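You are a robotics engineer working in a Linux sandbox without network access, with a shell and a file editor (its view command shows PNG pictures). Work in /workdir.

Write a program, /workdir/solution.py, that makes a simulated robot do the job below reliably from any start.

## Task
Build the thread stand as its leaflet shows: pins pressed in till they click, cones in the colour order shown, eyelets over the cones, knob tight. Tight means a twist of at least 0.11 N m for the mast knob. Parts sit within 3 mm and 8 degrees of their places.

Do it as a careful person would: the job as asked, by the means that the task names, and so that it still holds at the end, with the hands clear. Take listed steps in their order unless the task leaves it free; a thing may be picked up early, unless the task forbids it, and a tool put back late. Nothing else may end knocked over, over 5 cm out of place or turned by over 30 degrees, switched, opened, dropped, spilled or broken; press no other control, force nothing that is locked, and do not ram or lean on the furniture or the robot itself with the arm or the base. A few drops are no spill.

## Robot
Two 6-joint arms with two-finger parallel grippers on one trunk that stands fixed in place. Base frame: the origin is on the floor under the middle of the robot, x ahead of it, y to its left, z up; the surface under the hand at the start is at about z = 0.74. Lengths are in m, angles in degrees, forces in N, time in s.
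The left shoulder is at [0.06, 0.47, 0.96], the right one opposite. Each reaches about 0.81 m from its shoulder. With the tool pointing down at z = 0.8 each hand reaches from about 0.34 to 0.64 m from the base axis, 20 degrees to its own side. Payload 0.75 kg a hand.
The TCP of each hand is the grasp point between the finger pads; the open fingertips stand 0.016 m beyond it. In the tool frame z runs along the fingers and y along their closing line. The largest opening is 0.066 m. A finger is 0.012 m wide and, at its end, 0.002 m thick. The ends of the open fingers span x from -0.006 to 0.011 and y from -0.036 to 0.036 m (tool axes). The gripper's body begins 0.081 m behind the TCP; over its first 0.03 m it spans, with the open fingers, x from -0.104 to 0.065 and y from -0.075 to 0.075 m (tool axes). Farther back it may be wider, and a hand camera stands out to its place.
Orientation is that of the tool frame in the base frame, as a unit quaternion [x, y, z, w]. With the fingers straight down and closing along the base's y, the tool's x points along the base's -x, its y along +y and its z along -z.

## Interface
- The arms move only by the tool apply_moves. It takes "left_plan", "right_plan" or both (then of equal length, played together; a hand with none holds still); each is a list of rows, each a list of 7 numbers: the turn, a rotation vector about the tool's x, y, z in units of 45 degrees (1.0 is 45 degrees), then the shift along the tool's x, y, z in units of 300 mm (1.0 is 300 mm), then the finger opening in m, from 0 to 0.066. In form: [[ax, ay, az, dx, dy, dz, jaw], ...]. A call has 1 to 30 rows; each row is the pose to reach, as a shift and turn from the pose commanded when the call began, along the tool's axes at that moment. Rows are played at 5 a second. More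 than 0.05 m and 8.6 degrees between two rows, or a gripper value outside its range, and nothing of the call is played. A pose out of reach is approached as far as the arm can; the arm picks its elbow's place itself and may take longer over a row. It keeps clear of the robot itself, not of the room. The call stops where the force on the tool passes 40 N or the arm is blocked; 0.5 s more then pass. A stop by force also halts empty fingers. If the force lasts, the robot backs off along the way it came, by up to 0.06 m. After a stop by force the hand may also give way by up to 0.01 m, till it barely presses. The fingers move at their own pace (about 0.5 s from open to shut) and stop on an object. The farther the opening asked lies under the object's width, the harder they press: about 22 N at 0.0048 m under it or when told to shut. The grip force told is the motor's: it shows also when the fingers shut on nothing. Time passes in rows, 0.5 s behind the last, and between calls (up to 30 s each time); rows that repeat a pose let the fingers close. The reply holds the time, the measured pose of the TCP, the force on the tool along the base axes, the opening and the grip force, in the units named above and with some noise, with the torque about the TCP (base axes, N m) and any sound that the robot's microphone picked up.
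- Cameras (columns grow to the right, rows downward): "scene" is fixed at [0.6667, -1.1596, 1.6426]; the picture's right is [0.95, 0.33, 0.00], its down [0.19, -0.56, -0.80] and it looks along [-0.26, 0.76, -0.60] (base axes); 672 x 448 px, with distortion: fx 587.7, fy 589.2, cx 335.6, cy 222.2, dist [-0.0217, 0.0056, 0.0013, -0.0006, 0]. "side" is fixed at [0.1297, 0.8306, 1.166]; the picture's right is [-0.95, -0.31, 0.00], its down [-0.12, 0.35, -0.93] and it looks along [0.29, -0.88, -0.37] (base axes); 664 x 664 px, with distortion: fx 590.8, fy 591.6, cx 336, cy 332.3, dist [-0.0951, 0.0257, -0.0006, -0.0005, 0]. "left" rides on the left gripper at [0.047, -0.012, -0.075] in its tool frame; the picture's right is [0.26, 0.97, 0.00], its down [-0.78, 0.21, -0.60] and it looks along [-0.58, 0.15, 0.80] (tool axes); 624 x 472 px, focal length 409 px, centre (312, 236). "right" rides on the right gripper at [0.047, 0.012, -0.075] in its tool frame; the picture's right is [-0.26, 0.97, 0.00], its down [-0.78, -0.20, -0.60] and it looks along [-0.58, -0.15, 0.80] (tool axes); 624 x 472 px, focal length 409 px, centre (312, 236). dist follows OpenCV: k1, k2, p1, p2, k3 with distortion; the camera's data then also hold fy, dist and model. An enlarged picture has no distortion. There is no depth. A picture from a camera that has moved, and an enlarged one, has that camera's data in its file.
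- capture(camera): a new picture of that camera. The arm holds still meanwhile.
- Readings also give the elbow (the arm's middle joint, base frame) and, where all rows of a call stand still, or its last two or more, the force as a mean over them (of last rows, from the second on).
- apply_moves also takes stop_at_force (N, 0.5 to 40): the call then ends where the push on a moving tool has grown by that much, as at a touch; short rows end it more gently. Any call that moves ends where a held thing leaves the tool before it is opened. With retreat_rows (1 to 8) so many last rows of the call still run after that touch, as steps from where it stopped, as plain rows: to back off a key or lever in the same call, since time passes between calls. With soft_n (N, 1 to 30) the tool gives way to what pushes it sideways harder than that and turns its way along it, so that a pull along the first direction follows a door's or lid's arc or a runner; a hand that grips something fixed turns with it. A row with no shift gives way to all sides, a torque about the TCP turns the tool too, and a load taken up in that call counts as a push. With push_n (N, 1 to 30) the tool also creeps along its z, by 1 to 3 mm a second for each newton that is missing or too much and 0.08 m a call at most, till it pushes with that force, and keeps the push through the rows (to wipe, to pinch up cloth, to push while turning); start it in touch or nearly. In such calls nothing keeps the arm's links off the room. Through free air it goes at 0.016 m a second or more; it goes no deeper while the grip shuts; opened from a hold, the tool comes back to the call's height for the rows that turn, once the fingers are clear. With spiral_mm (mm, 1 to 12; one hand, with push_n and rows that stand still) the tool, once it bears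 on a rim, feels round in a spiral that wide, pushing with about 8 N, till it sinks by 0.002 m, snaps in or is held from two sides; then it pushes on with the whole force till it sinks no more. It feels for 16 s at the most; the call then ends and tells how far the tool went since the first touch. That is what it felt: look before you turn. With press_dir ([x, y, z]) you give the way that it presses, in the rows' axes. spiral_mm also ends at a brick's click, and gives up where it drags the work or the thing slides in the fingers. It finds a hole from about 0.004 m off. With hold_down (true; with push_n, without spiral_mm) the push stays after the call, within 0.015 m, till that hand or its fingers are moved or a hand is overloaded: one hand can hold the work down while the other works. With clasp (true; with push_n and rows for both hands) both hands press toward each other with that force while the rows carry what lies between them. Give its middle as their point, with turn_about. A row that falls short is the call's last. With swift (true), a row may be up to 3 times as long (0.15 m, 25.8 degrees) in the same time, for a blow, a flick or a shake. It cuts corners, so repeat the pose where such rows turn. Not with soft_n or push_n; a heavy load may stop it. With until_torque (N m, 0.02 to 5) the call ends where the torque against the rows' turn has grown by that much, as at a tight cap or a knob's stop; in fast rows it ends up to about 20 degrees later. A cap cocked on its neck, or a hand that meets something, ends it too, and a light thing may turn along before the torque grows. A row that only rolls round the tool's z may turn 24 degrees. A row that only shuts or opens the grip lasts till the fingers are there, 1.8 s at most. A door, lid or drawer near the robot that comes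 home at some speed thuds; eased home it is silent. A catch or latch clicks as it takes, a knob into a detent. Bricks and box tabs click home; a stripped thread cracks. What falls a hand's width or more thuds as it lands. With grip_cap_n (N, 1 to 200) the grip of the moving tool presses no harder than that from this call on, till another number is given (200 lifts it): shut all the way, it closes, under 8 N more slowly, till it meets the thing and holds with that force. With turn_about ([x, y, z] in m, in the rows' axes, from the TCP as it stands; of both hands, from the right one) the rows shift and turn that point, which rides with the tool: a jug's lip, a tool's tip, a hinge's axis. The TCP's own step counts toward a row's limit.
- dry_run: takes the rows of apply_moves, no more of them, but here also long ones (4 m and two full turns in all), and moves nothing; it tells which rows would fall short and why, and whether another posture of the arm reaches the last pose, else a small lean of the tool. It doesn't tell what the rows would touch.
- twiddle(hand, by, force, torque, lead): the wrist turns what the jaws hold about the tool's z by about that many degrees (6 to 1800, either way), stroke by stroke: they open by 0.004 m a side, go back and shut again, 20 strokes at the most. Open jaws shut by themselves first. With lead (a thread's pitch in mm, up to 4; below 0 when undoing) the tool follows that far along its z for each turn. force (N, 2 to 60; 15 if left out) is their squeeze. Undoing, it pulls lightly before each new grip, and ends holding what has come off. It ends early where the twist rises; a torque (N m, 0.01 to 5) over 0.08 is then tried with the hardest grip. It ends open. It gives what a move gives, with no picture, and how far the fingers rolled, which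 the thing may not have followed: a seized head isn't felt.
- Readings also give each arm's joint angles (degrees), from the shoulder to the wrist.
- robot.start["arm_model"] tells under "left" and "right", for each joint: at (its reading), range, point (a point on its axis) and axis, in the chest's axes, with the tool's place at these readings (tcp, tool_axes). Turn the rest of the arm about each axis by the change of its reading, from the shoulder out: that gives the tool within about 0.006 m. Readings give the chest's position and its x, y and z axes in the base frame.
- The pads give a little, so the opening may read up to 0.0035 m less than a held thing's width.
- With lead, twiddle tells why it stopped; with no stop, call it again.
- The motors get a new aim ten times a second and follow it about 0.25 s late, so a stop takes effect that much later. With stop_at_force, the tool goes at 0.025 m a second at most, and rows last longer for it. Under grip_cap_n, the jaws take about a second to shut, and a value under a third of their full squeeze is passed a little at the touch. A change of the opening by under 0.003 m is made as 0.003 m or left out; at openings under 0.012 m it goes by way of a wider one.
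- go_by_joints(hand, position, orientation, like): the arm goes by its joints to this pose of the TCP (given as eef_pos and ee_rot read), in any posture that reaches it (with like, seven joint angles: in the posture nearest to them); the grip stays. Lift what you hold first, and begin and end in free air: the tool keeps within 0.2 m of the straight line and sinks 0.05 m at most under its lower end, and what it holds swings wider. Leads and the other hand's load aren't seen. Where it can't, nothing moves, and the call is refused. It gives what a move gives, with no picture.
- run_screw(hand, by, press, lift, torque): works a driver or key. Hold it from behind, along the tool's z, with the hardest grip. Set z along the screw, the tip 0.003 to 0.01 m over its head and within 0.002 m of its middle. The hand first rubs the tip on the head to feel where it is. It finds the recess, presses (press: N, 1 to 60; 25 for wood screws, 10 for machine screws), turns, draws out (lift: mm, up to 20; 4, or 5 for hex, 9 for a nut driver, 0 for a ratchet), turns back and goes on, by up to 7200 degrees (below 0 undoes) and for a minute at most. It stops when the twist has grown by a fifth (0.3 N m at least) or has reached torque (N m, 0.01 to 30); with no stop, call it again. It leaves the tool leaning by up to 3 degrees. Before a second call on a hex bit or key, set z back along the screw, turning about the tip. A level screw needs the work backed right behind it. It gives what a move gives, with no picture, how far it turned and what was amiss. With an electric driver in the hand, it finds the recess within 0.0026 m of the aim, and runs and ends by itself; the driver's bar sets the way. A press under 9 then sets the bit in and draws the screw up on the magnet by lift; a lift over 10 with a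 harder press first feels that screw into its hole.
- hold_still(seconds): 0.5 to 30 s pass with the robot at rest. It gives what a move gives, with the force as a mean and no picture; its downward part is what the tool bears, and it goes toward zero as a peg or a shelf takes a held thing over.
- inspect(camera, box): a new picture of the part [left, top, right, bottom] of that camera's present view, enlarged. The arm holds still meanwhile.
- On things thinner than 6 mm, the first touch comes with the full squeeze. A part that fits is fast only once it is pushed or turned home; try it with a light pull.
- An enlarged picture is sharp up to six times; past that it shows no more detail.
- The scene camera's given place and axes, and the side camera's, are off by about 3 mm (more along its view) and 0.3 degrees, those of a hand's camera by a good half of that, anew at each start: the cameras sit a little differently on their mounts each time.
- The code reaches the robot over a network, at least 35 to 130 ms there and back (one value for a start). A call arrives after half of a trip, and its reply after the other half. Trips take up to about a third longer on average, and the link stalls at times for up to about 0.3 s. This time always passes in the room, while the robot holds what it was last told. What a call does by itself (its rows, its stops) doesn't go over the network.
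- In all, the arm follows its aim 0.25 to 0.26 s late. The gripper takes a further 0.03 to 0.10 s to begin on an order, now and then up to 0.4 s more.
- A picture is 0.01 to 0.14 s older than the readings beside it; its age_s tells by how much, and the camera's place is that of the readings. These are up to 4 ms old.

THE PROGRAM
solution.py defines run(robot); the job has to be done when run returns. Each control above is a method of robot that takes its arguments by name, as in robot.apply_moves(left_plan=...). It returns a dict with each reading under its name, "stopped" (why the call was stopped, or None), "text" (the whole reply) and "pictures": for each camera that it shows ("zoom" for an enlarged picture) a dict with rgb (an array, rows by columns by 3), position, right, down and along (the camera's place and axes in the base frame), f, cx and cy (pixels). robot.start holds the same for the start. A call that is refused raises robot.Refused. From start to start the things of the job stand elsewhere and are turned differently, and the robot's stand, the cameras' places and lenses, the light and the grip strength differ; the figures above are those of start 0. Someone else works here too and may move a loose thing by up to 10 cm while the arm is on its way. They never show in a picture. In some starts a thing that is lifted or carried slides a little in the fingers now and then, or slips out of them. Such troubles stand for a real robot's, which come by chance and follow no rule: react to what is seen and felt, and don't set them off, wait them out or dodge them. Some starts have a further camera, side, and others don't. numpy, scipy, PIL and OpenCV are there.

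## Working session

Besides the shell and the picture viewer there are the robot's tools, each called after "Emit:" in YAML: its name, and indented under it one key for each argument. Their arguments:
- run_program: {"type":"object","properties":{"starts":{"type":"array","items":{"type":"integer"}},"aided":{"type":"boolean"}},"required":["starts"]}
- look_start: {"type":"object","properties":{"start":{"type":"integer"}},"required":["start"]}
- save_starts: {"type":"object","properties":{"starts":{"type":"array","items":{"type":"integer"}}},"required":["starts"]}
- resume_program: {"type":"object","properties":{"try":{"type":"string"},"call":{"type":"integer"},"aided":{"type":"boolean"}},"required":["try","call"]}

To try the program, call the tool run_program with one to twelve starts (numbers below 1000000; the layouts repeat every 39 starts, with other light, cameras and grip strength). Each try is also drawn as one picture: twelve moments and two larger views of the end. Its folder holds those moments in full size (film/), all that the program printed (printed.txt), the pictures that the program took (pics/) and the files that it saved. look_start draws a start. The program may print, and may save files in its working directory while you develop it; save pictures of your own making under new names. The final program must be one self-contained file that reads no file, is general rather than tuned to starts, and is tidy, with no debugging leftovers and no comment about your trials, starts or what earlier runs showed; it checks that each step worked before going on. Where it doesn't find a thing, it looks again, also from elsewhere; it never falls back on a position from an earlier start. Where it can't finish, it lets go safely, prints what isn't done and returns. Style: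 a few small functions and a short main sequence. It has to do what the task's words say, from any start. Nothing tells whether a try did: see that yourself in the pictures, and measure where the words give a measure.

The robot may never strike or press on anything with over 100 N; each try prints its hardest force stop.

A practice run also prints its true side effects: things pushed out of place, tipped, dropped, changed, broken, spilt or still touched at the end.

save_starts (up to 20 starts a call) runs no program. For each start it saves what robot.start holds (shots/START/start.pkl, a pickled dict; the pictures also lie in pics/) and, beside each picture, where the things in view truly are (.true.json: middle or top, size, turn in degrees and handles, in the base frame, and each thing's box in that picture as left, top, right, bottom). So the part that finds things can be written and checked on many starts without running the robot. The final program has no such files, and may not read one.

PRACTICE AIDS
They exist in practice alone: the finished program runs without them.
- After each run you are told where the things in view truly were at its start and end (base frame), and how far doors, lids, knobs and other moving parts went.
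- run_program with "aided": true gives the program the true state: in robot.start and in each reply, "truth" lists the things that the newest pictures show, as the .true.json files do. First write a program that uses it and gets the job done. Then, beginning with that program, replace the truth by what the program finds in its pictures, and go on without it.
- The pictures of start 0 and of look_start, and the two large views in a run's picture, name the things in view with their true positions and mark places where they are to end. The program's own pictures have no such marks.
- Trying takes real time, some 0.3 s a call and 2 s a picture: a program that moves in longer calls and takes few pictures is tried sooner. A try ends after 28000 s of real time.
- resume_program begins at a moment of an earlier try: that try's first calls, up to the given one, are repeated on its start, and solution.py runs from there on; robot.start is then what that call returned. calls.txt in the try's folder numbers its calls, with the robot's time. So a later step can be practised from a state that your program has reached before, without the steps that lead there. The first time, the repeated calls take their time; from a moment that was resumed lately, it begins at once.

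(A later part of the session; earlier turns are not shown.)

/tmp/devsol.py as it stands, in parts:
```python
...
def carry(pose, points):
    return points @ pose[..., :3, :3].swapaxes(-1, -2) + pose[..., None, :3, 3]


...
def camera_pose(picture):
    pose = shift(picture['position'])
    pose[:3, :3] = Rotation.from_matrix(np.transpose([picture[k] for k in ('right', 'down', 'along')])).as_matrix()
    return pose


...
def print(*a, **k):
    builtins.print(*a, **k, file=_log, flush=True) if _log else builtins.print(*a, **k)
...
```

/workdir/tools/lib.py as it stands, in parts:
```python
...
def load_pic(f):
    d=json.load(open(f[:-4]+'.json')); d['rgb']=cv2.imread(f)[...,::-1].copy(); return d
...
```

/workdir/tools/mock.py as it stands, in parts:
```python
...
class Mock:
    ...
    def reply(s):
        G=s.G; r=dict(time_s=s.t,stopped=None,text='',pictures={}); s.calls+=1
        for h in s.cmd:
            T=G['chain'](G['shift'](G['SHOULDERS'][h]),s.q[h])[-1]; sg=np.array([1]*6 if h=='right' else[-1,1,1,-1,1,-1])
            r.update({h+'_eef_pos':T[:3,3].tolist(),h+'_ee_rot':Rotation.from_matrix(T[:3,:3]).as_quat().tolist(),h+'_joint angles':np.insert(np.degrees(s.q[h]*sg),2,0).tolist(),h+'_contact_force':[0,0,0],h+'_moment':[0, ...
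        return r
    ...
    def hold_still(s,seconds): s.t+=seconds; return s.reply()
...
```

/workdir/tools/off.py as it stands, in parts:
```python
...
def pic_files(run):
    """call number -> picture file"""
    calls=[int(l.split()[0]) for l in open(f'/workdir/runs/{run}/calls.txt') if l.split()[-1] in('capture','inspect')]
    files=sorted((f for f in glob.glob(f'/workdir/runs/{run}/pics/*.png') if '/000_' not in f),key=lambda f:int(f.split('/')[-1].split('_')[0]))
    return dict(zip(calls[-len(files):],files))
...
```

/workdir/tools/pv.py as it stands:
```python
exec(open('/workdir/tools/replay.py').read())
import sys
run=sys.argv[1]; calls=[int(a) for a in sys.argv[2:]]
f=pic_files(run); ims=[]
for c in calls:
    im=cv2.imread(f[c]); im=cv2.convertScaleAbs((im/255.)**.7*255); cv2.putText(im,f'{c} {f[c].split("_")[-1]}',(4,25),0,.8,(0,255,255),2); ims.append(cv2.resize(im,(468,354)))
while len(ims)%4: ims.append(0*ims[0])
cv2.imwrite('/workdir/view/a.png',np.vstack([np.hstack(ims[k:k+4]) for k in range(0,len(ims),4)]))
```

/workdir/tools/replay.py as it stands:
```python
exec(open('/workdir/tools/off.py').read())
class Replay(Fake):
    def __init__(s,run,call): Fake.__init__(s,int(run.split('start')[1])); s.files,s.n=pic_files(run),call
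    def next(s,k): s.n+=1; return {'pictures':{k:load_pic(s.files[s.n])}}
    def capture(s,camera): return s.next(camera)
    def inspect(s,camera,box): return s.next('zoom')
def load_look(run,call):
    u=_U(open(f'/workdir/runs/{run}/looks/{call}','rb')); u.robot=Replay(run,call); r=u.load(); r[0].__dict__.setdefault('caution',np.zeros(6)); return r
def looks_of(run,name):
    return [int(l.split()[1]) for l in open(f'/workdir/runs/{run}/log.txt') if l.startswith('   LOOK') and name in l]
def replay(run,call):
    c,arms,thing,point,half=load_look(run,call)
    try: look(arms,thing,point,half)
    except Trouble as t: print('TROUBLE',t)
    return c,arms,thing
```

View /workdir/view/a.png

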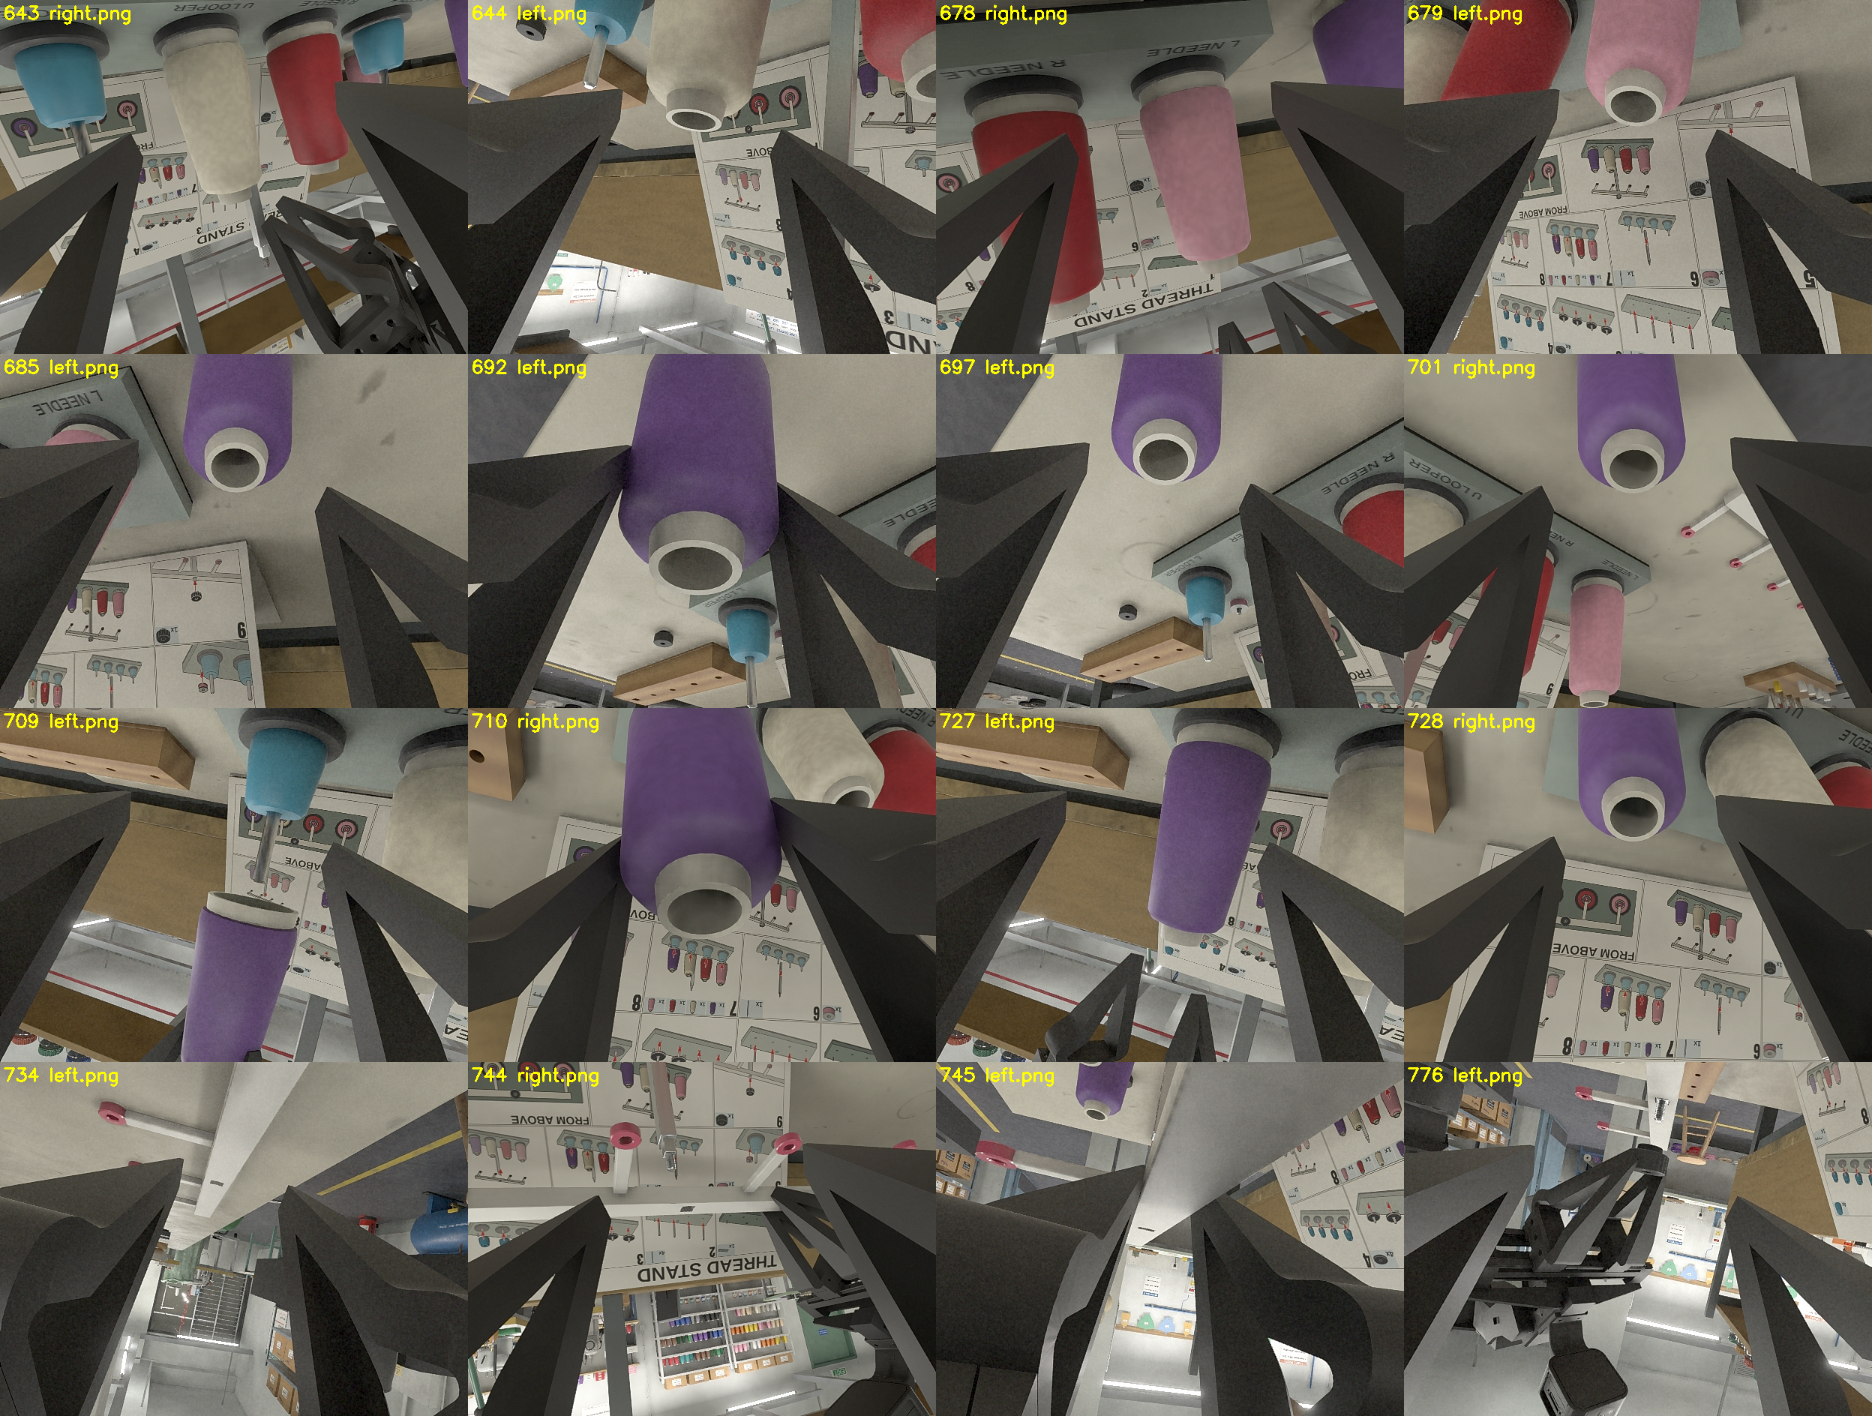

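```bash
cd /workdir && awk '$2>1330 && $2<1420' runs/058_start188/calls.txt | awk '{printf "%s:%s:%s ", $1, $2, substr($4,1,1)}'; OMP_NUM_THREADS=1 python tools/pv.py 058_start188 728 745 753 754 760 761 767 777 785 786 792 798
```

```text
796:1331.2:a 797:1335.4:a 798:1335.5:c 799:1335.6:i 800:1338.1:a 801:1341.0:a 802:1341.1:c 803:1341.2:i 804:1344.2:a 805:1349.4:a 806:1350.4:a 807:1357.0:a 808:1358.9:a 809:1359.0:c 810:1359.1:i 811:1362.4:a 812:1364.2:a 813:1366.2:a 814:1371.7:a 815:1372.7:a 816:1379.3:a 817:1381.1:a 818:1381.2:c 819:1381.3:i 820:1384.7:a 821:1389.9:a 822:1390.9:a 823:1397.5:a 824:1399.3:a 825:1399.4:c 826:1399.5:i 827:1402.5:a 828:1408.2:a 829:1409.2:a 830:1415.8:a 831:1417.4:a 832:1417.5:c 833:1417.6:i 
```

View /workdir/view/a.png

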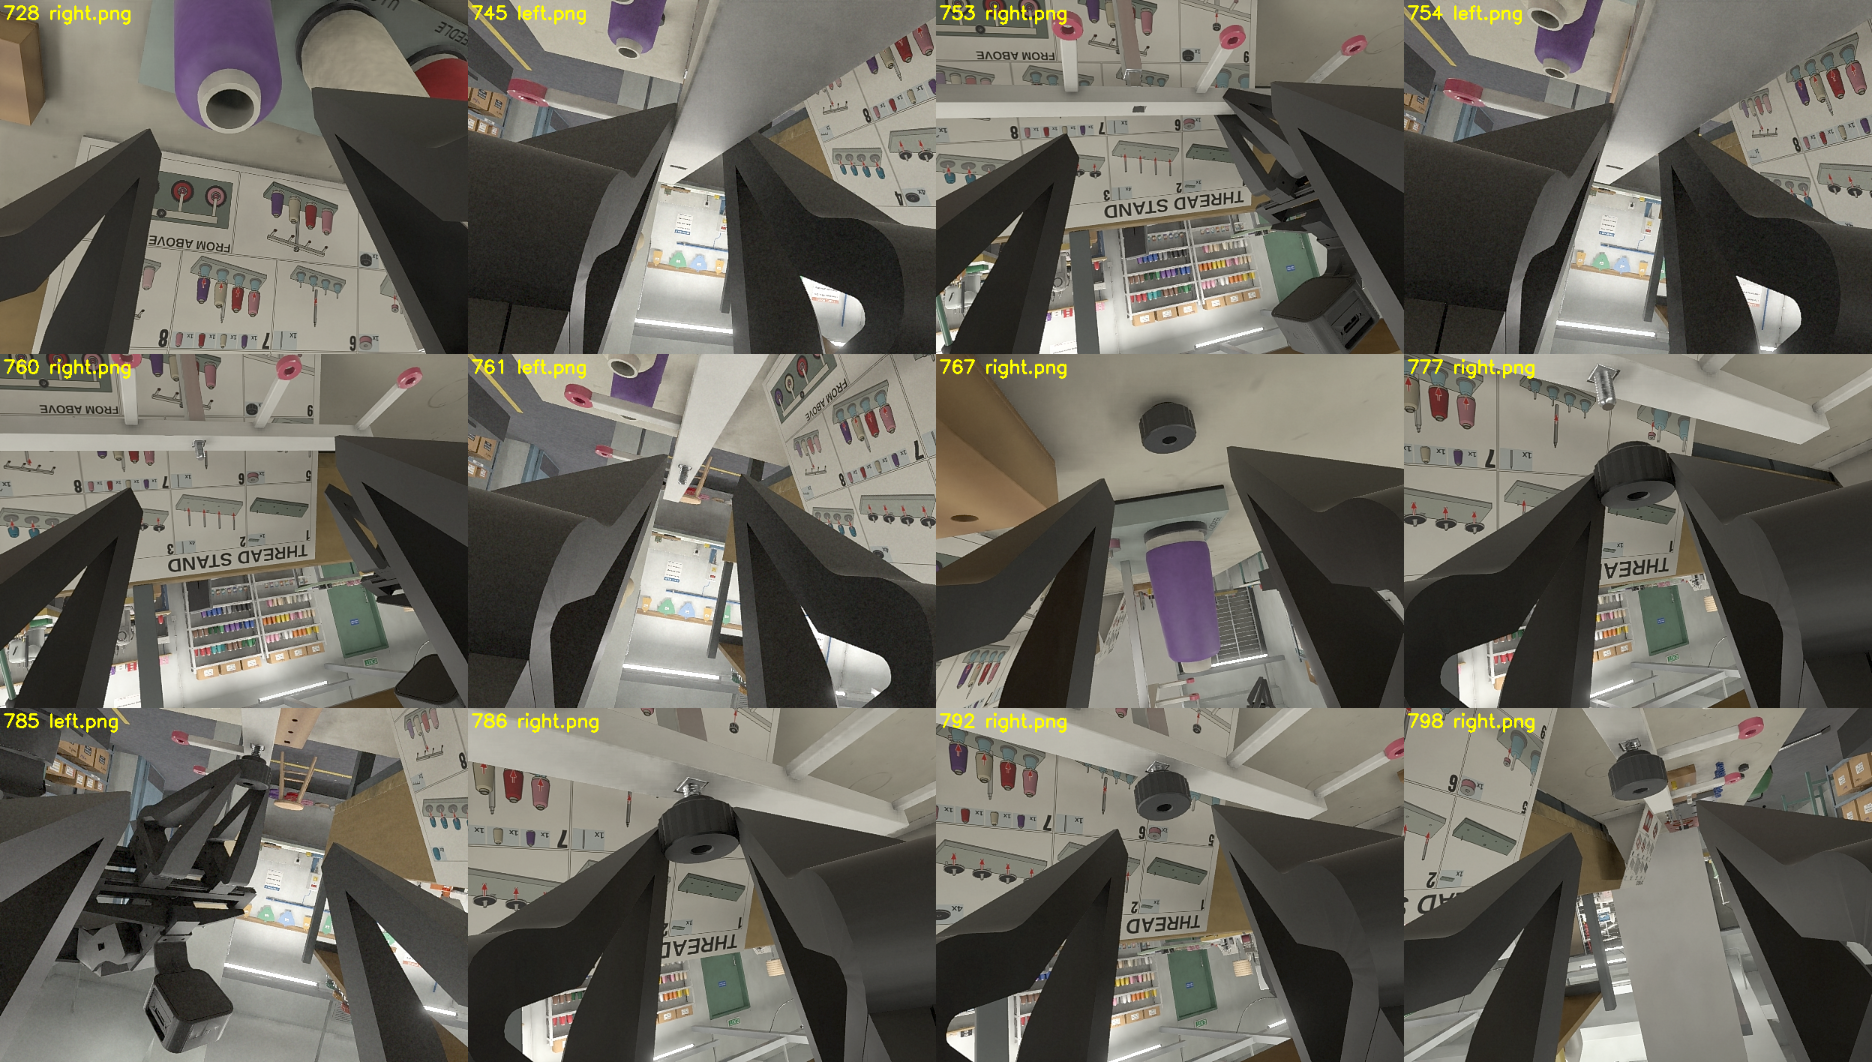

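```bash
cd /workdir && cat > /tmp/v.py <<'EOF'
exec(open('/workdir/tools/replay.py').read())
f=pic_files('058_start188')
P=np.array([[.492,-.058,z] for z in (.775,.8,.83,.86,.88)])
for c in sorted(f):
    if 727<=c<=900:
        p=load_pic(f[c]); Q=carry(inv(camera_pose(p)),P); uv=Q[:,:2]/Q[:,2:]*p['f']+[p['cx'],p['cy']]
        ok=(Q[:,2]>0)&(uv>0).all(1)&(uv<[624,472]).all(1)
        if ok.any(): print(c,f[c].split('/')[-1],np.round(p['position'],3),uv[ok].round().tolist())
a=[cv2.imread(f'/workdir/runs/058_start188/film/{n}.png') for n in ('08_1122s','09_1390s','11_1951s')]
print(a[0].shape); h,w=a[0].shape[:2]
cv2.imwrite('/workdir/view/b.png',np.hstack([cv2.resize(cv2.convertScaleAbs((x[int(.3*h):int(.75*h),int(.38*w):int(.75*w)]/255.)**.6*255),(660,540),interpolation=cv2.INTER_CUBIC) for x in a]))
EOF
OMP_NUM_THREADS=1 python /tmp/v.py
```

```text
727 780_left.png [ 0.312 -0.127  0.844] [[600.0, 238.0], [576.0, 311.0], [560.0, 359.0]]
728 781_right.png [ 0.426 -0.167  0.976] [[461.0, 61.0], [473.0, 88.0], [490.0, 126.0], [512.0, 174.0], [529.0, 213.0]]
754 808_left.png [0.53  0.141 0.991] [[185.0, 32.0]]
761 815_left.png [0.529 0.179 1.013] [[202.0, 28.0]]
767 821_right.png [ 0.511 -0.412  0.824] [[298.0, 306.0], [302.0, 335.0], [308.0, 372.0], [313.0, 411.0], [317.0, 438.0]]
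(400, 640, 3)
```

View /workdir/view/b.png

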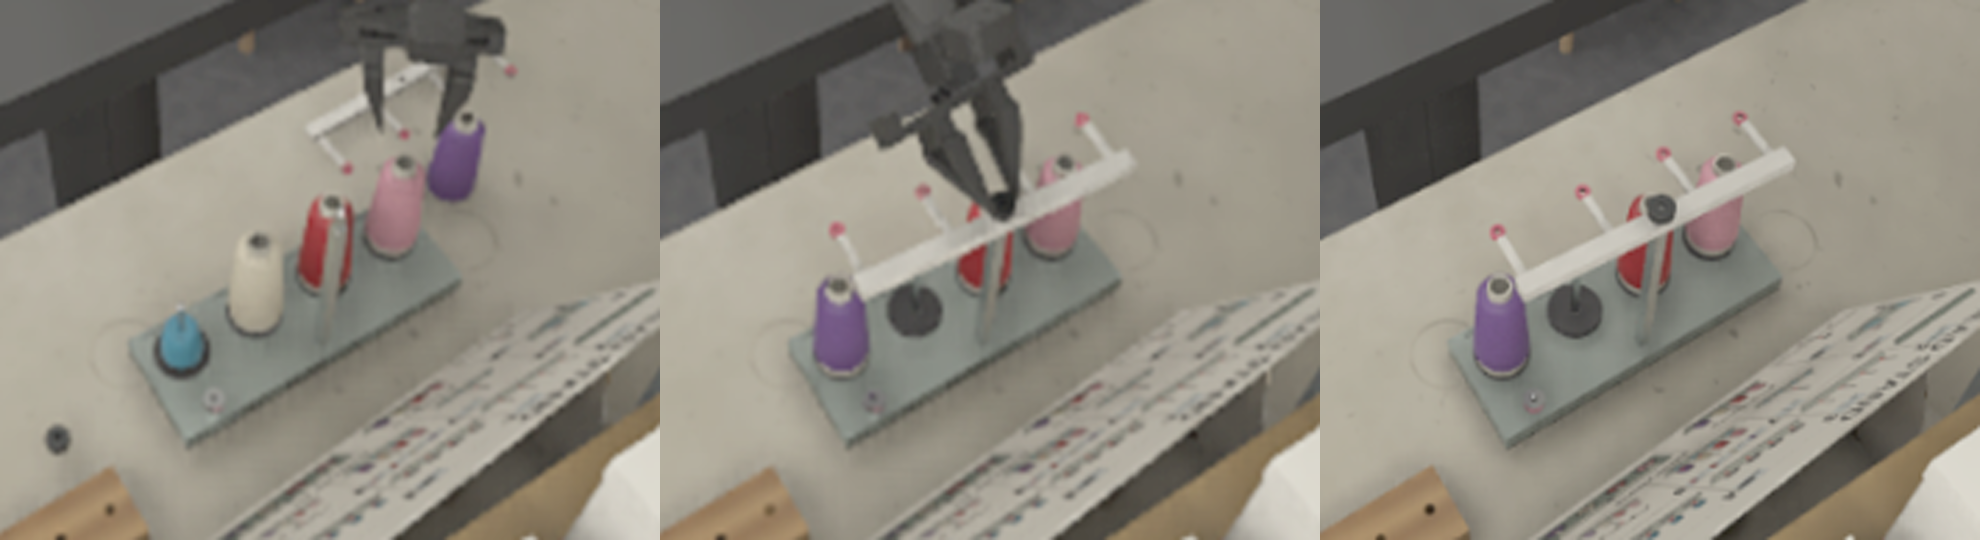

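```bash
cd /workdir && cat > solution.py <<'EOF'
def tell(tag, reply):
    print(tag, reply.get('time_s'), reply.get('heard'),
          [(t['name'][-6:], t.get('centre')) for t in reply.get('truth', []) if 'cone' in t['name'] and abs(t['centre'][1] + .058) < .03 or t['centre'][2] < .5], flush=True)


def run(robot):
    tell('start', robot.start)
    tell('scene', robot.capture(camera='scene'))
    for _ in range(10):
        tell('held', robot.hold_still(seconds=12))
        tell('scene', robot.capture(camera='scene'))
EOF
```

```text
(no output)
```

Emit:
resume_program:
  try: "runs/058_start188"
  call: 775
  aided: true

```text
start 188: the program ran to its end; ended at 1425 s after 21 calls; force stops 0; side effects: ts knob is still touched; picture: runs/059_start188/film.png
truly, at the start (base frame, m): felt pad middle [0.714, -0.347, 0.744], turned 97.0 degrees; cone holder middle [0.416, -0.456, 0.759], turned 56.0 degrees; overlock cone middle [0.683, 0.312, 0.795], turned 146.0 degrees; felt pad middle [0.467, -0.37, 0.744], turned 165.0 degrees; cone holder middle [0.502, -0.449, 0.759], turned -8.0 degrees; overlock cone middle [0.655, 0.457, 0.795], turned 61.0 degrees; felt pad middle [0.31, -0.183, 0.744], turned -84.0 degrees; cone holder middle [0.313, -0.431, 0.759], turned 159.0 degrees; overlock cone middle [0.45, 0.384, 0.795], turned -100.0 degrees; felt pad middle [0.355, -0.291, 0.744], turned 134.0 degrees; cone holder middle [0.323, -0.083, 0.759], turned -48.0 degrees; overlock cone middle [0.462, 0.225, 0.795], turned 143.0 degrees; mast middle [0.599, -0.481, 0.856], turned -89.0 degrees; guide bar middle [0.345, 0.266, 0.746], turned 93.0 degrees; wound bobbin middle [0.315, 0.06, 0.745], turned 150.0 degrees; spool pin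 middle [0.595, -0.282, 0.795], turned -89.0 degrees
truly, at the end (base frame, m): felt pad middle [0.492, -0.144, 0.766], turned -170.0 degrees; cone holder middle [0.493, 0.114, 0.788], turned 16.0 degrees; overlock cone middle [0.493, 0.115, 0.825], turned 124.0 degrees; felt pad middle [0.492, 0.028, 0.766], turned -74.0 degrees; cone holder middle [0.492, -0.058, 0.788], turned 138.0 degrees; overlock cone middle [0.493, 0.027, 0.825], turned 19.0 degrees; felt pad middle [0.492, -0.058, 0.766], turned 171.0 degrees; cone holder middle [0.493, -0.144, 0.788], turned 77.0 degrees; overlock cone middle [0.492, -0.057, 0.825], turned 120.0 degrees; felt pad middle [0.492, 0.114, 0.766], turned 61.0 degrees; cone holder middle [0.492, 0.028, 0.788], turned -28.0 degrees; overlock cone middle [0.493, -0.144, 0.825], turned 87.0 degrees; mast middle [0.552, -0.015, 0.856], turned 0.0 degrees; guide bar middle [0.523, -0.016, 0.95], turned -88.0 degrees; wound bobbin middle [0.552, -0.144, 0.767], turned 96.0 degrees; spool pin middle [0.492, 0.114, 0.795], turned 8.0 degrees
start 1298.1 None [('holder', [0.492, -0.058, 0.788]), ('k cone', [0.492, -0.057, 0.825])]
scene None None [('holder', [0.492, -0.058, 0.788]), ('k cone', [0.492, -0.057, 0.825])]
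held 1310.8 None [('holder', [0.492, -0.058, 0.788]), ('k cone', [0.492, -0.057, 0.825])]
scene None None [('holder', [0.492, -0.058, 0.788]), ('k cone', [0.492, -0.057, 0.825])]
held 1323.5 None [('holder', [0.492, -0.058, 0.788]), ('k cone', [0.492, -0.057, 0.825])]
scene None None [('holder', [0.492, -0.058, 0.788]), ('k cone', [0.492, -0.057, 0.825])]
held 1336.1 None [('holder', [0.492, -0.058, 0.788]), ('k cone', [0.492, -0.057, 0.825])]
scene None None [('holder', [0.492, -0.058, 0.788]), ('k cone', [0.492, -0.057, 0.825])]
held 1348.8 None [('holder', [0.492, -0.058, 0.788]), ('k cone', [0.492, -0.057, 0.825])]
scene None None [('holder', [0.492, -0.058, 0.788]), ('k cone', [0.492, -0.057, 0.825])]
held 1361.5 None [('holder', [0.492, -0.058, 0.788]), ('k cone', [0.492, -0.057, 0.825])]
scene None None [('holder', [0.492, -0.058, 0.788]), ('k cone', [0.492, -0.057, 0.825])]
held 1374.2 None [('holder', [0.492, -0.058, 0.788]), ('k cone', [0.492, -0.057, 0.825])]
scene None None [('holder', [0.492, -0.058, 0.788]), ('k cone', [0.492, -0.057, 0.825])]
held 1386.9 None [('holder', [0.492, -0.058, 0.788]), ('k cone', [0.492, -0.057, 0.825])]
scene None None [('holder', [0.492, -0.058, 0.788]), ('k cone', [0.492, -0.057, 0.825])]
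held 1399.6 None [('holder', [0.492, -0.058, 0.788]), ('k cone', [0.492, -0.057, 0.825])]
scene None None [('holder', [0.492, -0.058, 0.788]), ('k cone', [0.492, -0.057, 0.825])]
held 1412.3 None [('holder', [0.492, -0.058, 0.788]), ('k cone', [0.492, -0.057, 0.825])]
scene None None [('holder', [0.492, -0.058, 0.788]), ('k cone', [0.492, -0.057, 0.825])]
held 1425.0 None [('holder', [0.492, -0.058, 0.788]), ('k cone', [0.492, -0.057, 0.825])]
scene None None [('holder', [0.492, -0.058, 0.788]), ('k cone', [0.492, -0.057, 0.825])]
```

```bash
cd /workdir && cp final_A.py solution.py
```

```text
(no output)
```

```bash
cd /workdir && cat > /tmp/v.py <<'EOF'
import cv2,glob,numpy as np
ims=[]
for d in sorted(glob.glob('/workdir/runs/058_*')):
    x=cv2.imread(sorted(glob.glob(d+'/film/*.png'))[-1]); h,w=x.shape[:2]
    x=x[int(.2*h):int(.85*h),int(.25*w):int(.8*w)]; x=cv2.resize(cv2.convertScaleAbs((x/255.)**.7*255),(480,354),interpolation=cv2.INTER_CUBIC)
    cv2.putText(x,d[-3:],(4,25),0,.8,(0,255,255),2); ims.append(x)
cv2.imwrite('/workdir/view/b.png',np.vstack([np.hstack(ims[k:k+4]) for k in range(0,12,4)]))
EOF
python /tmp/v.py; awk '$2>885 && $2<1555' runs/058_start186/calls.txt | awk '{printf "%s%s ", (substr($4,1,1)=="a"? "" : $1), (substr($4,1,1)=="a"? sprintf("[%.0f]",$2) : substr($4,1,1))}'; echo; echo; awk '$2>1795 && $2<2045' runs/058_start186/calls.txt | awk '{printf "%s%s ", (substr($4,1,1)=="a"? "" : $1), (substr($4,1,1)=="a"? sprintf("[%.0f]",$2) : substr($4,1,1))}'
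```

```text
[886] [890] [895] 535c 536i [898] [899] [900] [902] [903] [904] [905] [906] [908] 546c [912] [918] 549c 550c 551i 552i [928] [930] 555c 556i [932] [939] [942] [944] [944] [946] [946] 564c 565c 566i 567i [958] [959] 570c 571i [962] 573c 574c 575i 576i [974] [976] 579c 580i [978] [980] [986] [990] [991] [992] 587c 588c 589i 590i [1004] [1005] 593c 594i [1008] 596c 597c 598i 599i [1021] [1023] 602c 603i [1026] [1032] [1036] [1037] [1038] [1038] [1039] 611c 612c 613i 614i [1053] [1054] 617c 618i [1057] 620c 621c 622i 623i [1070] [1072] 626c 627i [1075] [1077] 630c 631c 632i 633i [1089] [1090] 636c 637i [1092] [1099] [1102] [1104] [1105] [1107] [1107] 645c 646c 647i 648i [1121] [1122] 651c 652i [1124] 654c 655c 656i 657i [1137] [1139] 660c 661i [1141] [1143] [1145] [1147] [1153] [1157] [1158] [1159] [1160] [1161] 672c 673c 674i 675i [1172] [1174] 678c 679i [1177] [1178] [1180] [1181] [1182] 685c 686c 687i 688i [1194] [1197] 691c 692i [1200] 694c 695c 696i 697i [1212] [1214] 700c 701i [1216] [1223] [1225] [1226] [1227] [1228] [1229] 709c 710c 711i 712i [1242] [1243] 715c 716i [1247] [1248] [1249] [1250] [1251] 722c 723c 724i 725i [1262] [1263] 728c 729i [1266] 731c 732c 733i 734i [1281] [1283] 737c 738i [1286] [1292] [1295] [1296] [1297] [1298] [1299] 746c 747c 748i 749i [1310] [1311] 752c 753i [1314] 755c 756c 757i 758i [1326] [1328] 761c 762i [1330] [1337] [1340] [1341] [1342] [1344] [1344] 770c 771c 772i 773i [1357] [1359] 776c 777i [1362] 779c 780c 781i 782i [1372] [1374] 785c 786i [1377] [1383] [1386] [1387] [1388] [1390] [1390] 794c 795c 796i 797i [1403] [1405] 800c 801i [1407] [1409] [1410] [1411] [1412] [1413] [1415] [1421] 810c [1425] 812c [1428] 814c [1430] 816c [1433] 818c [1436] 820c [1439] 822c [1441] 824c [1443] 826c [1446] [1452] 829c 830c 831i 832i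 [1462] [1465] 835c 836i [1467] [1474] [1476] [1478] [1479] [1480] [1481] 844c 845c 846i 847i [1491] [1493] 850c 851i [1496] 853c 854c 855i 856i [1506] [1508] 859c 860i [1511] [1517] [1519] [1520] [1522] 866c 867c 868i 869i [1532] [1533] 872c 873i [1535] [1536] [1537] 877c 878c 879i 880i [1545] [1550] [1555] 884c 885i 

[1797] [1803] 1022c 1023i [1806] [1808] [1809] [1810] [1811] [1819] [1822] [1826] 1032c 1033c 1034i 1035i [1831] [1833] [1835] [1836] 1040c 1041c 1042i 1043i [1841] [1842] [1843] [1844] [1845] [1846] 1050c 1051c 1052i 1053i [1851] 1055c 1056c 1057i 1058i [1855] [1857] [1858] 1062c 1063c 1064i 1065i [1861] [1863] [1864] [1865] [1866] [1867] 1072c 1073c 1074i 1075i [1871] [1873] [1874] [1876] [1877] [1878] 1082c 1083c 1084i 1085i [1881] 1087c 1088c 1089i 1090i [1884] [1886] 1093c 1094c 1095i 1096i [1891] [1892] [1893] [1894] [1895] [1896] 1103c 1104c 1105i 1106i [1900] 1108c 1109c 1110i 1111i [1904] [1906] [1907] [1908] [1909] [1910] [1911] 1119c 1120c 1121i 1122i [1915] 1124c 1125c 1126i 1127i [1919] [1920] [1922] [1923] [1924] [1925] [1926] 1135c 1136c 1137i 1138i [1930] 1140c 1141c 1142i 1143i [1933] [1935] [1937] [1938] [1939] [1940] [1941] [1942] 1152c 1153c 1154i 1155i [1946] 1157c 1158c 1159i 1160i [1949] [1951] [1952] [1954] [1955] [1956] [1957] 1168c 1169c 1170i 1171i [1960] 1173c 1174c 1175i 1176i [1963] [1965] [1966] 1180c 1181c 1182i 1183i [1969] [1971] [1972] [1973] [1974] [1975] 1190c 1191c 1192i 1193i [1979] [1980] [1982] [1984] [1987] 1199c [1991] 1201c [1993] 1203c [1994] 1205c [1998] 1207c [2001] 1209c [2004] 1211c [2006] 1213c [2008] 1215c [2011] [2016] 1218c 1219c 1220i 1221i [2020] [2022] [2023] [2024] 1226c 1227c 1228i 1229i [2027] [2028] [2029] [2030] [2031] 1235c 1236c 1237i 1238i [2037] [2040] 
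```

View /workdir/view/b.png

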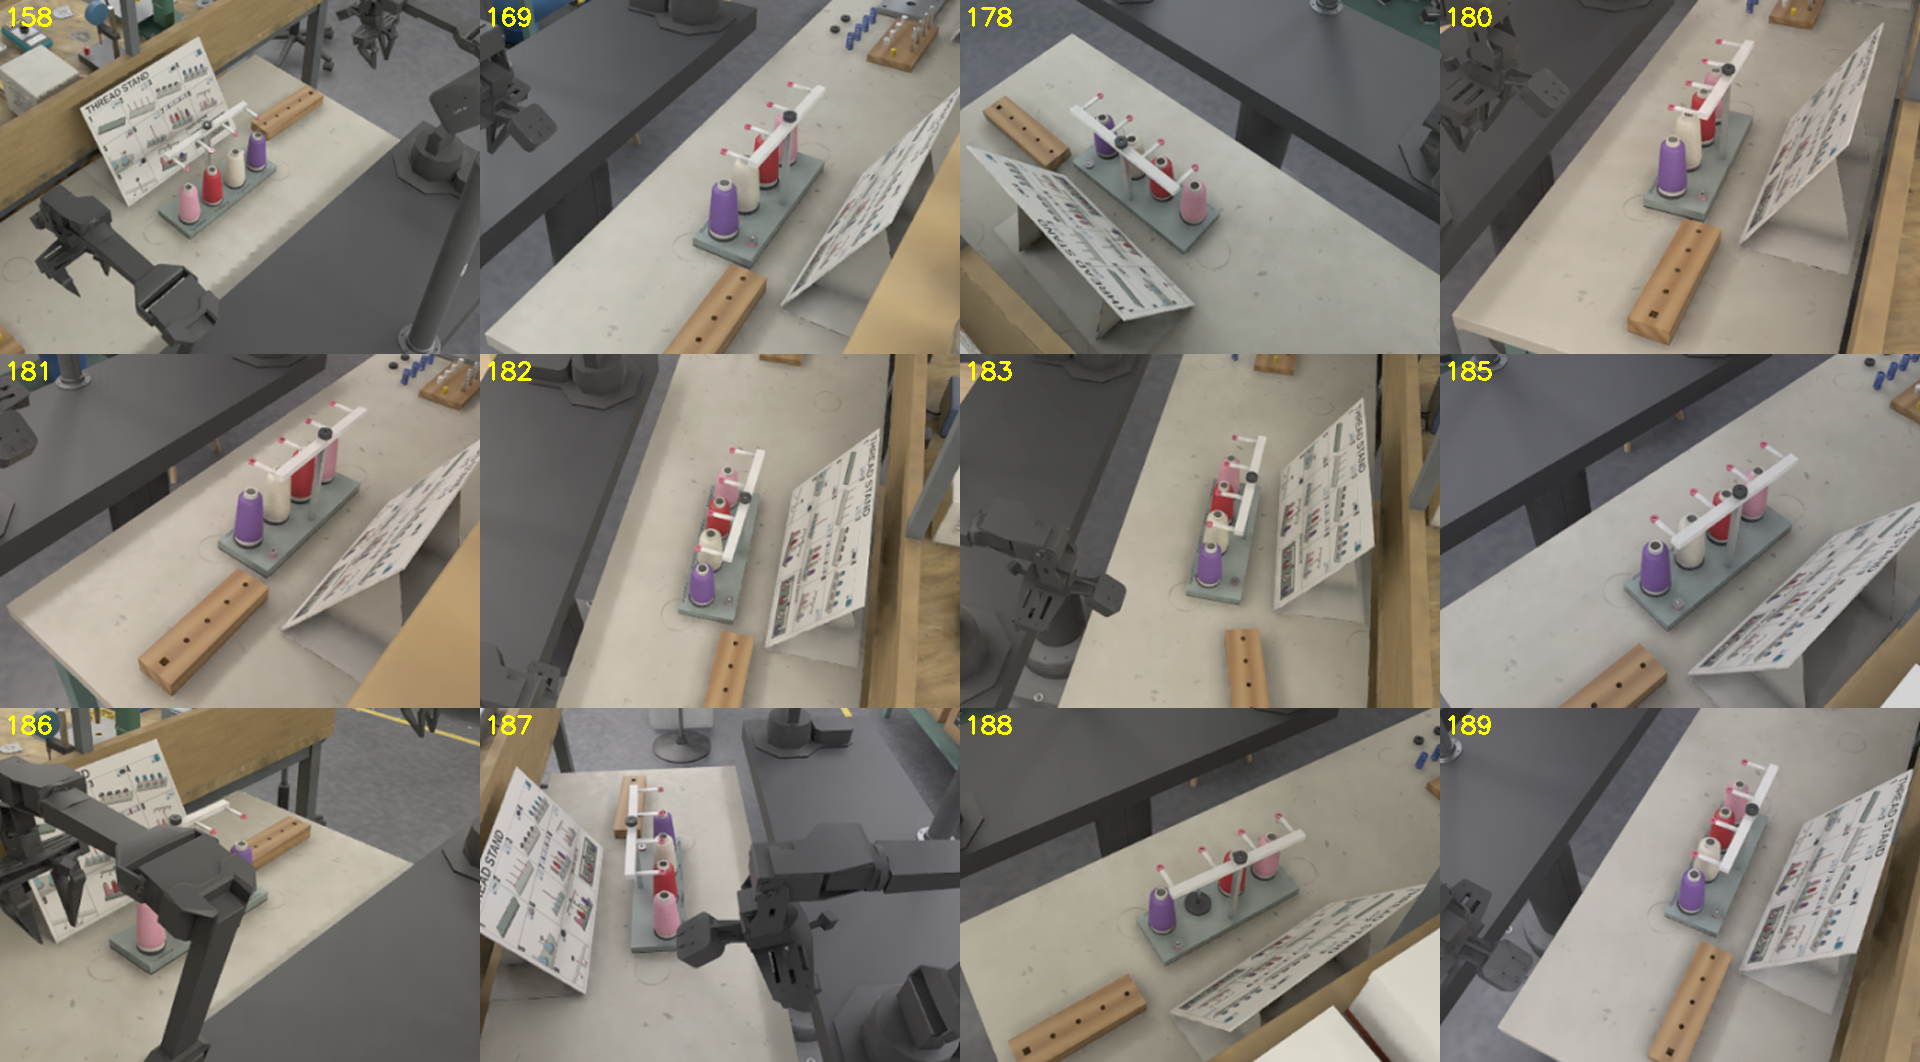

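```bash
cd /workdir && OMP_NUM_THREADS=1 python tools/pv.py 058_start186 551 556 566 571 589 594 613 618 647 652 674 679 687 692 711 716 748 753 868 873 && cp view/a.png view/c.png && OMP_NUM_THREADS=1 python tools/pv.py 058_start186 1034 1035 1042 1043 1052 1053 1064 1065 1074 1075 1095 1096 1121 1122 1228 1229
```

```text
(no output)
```

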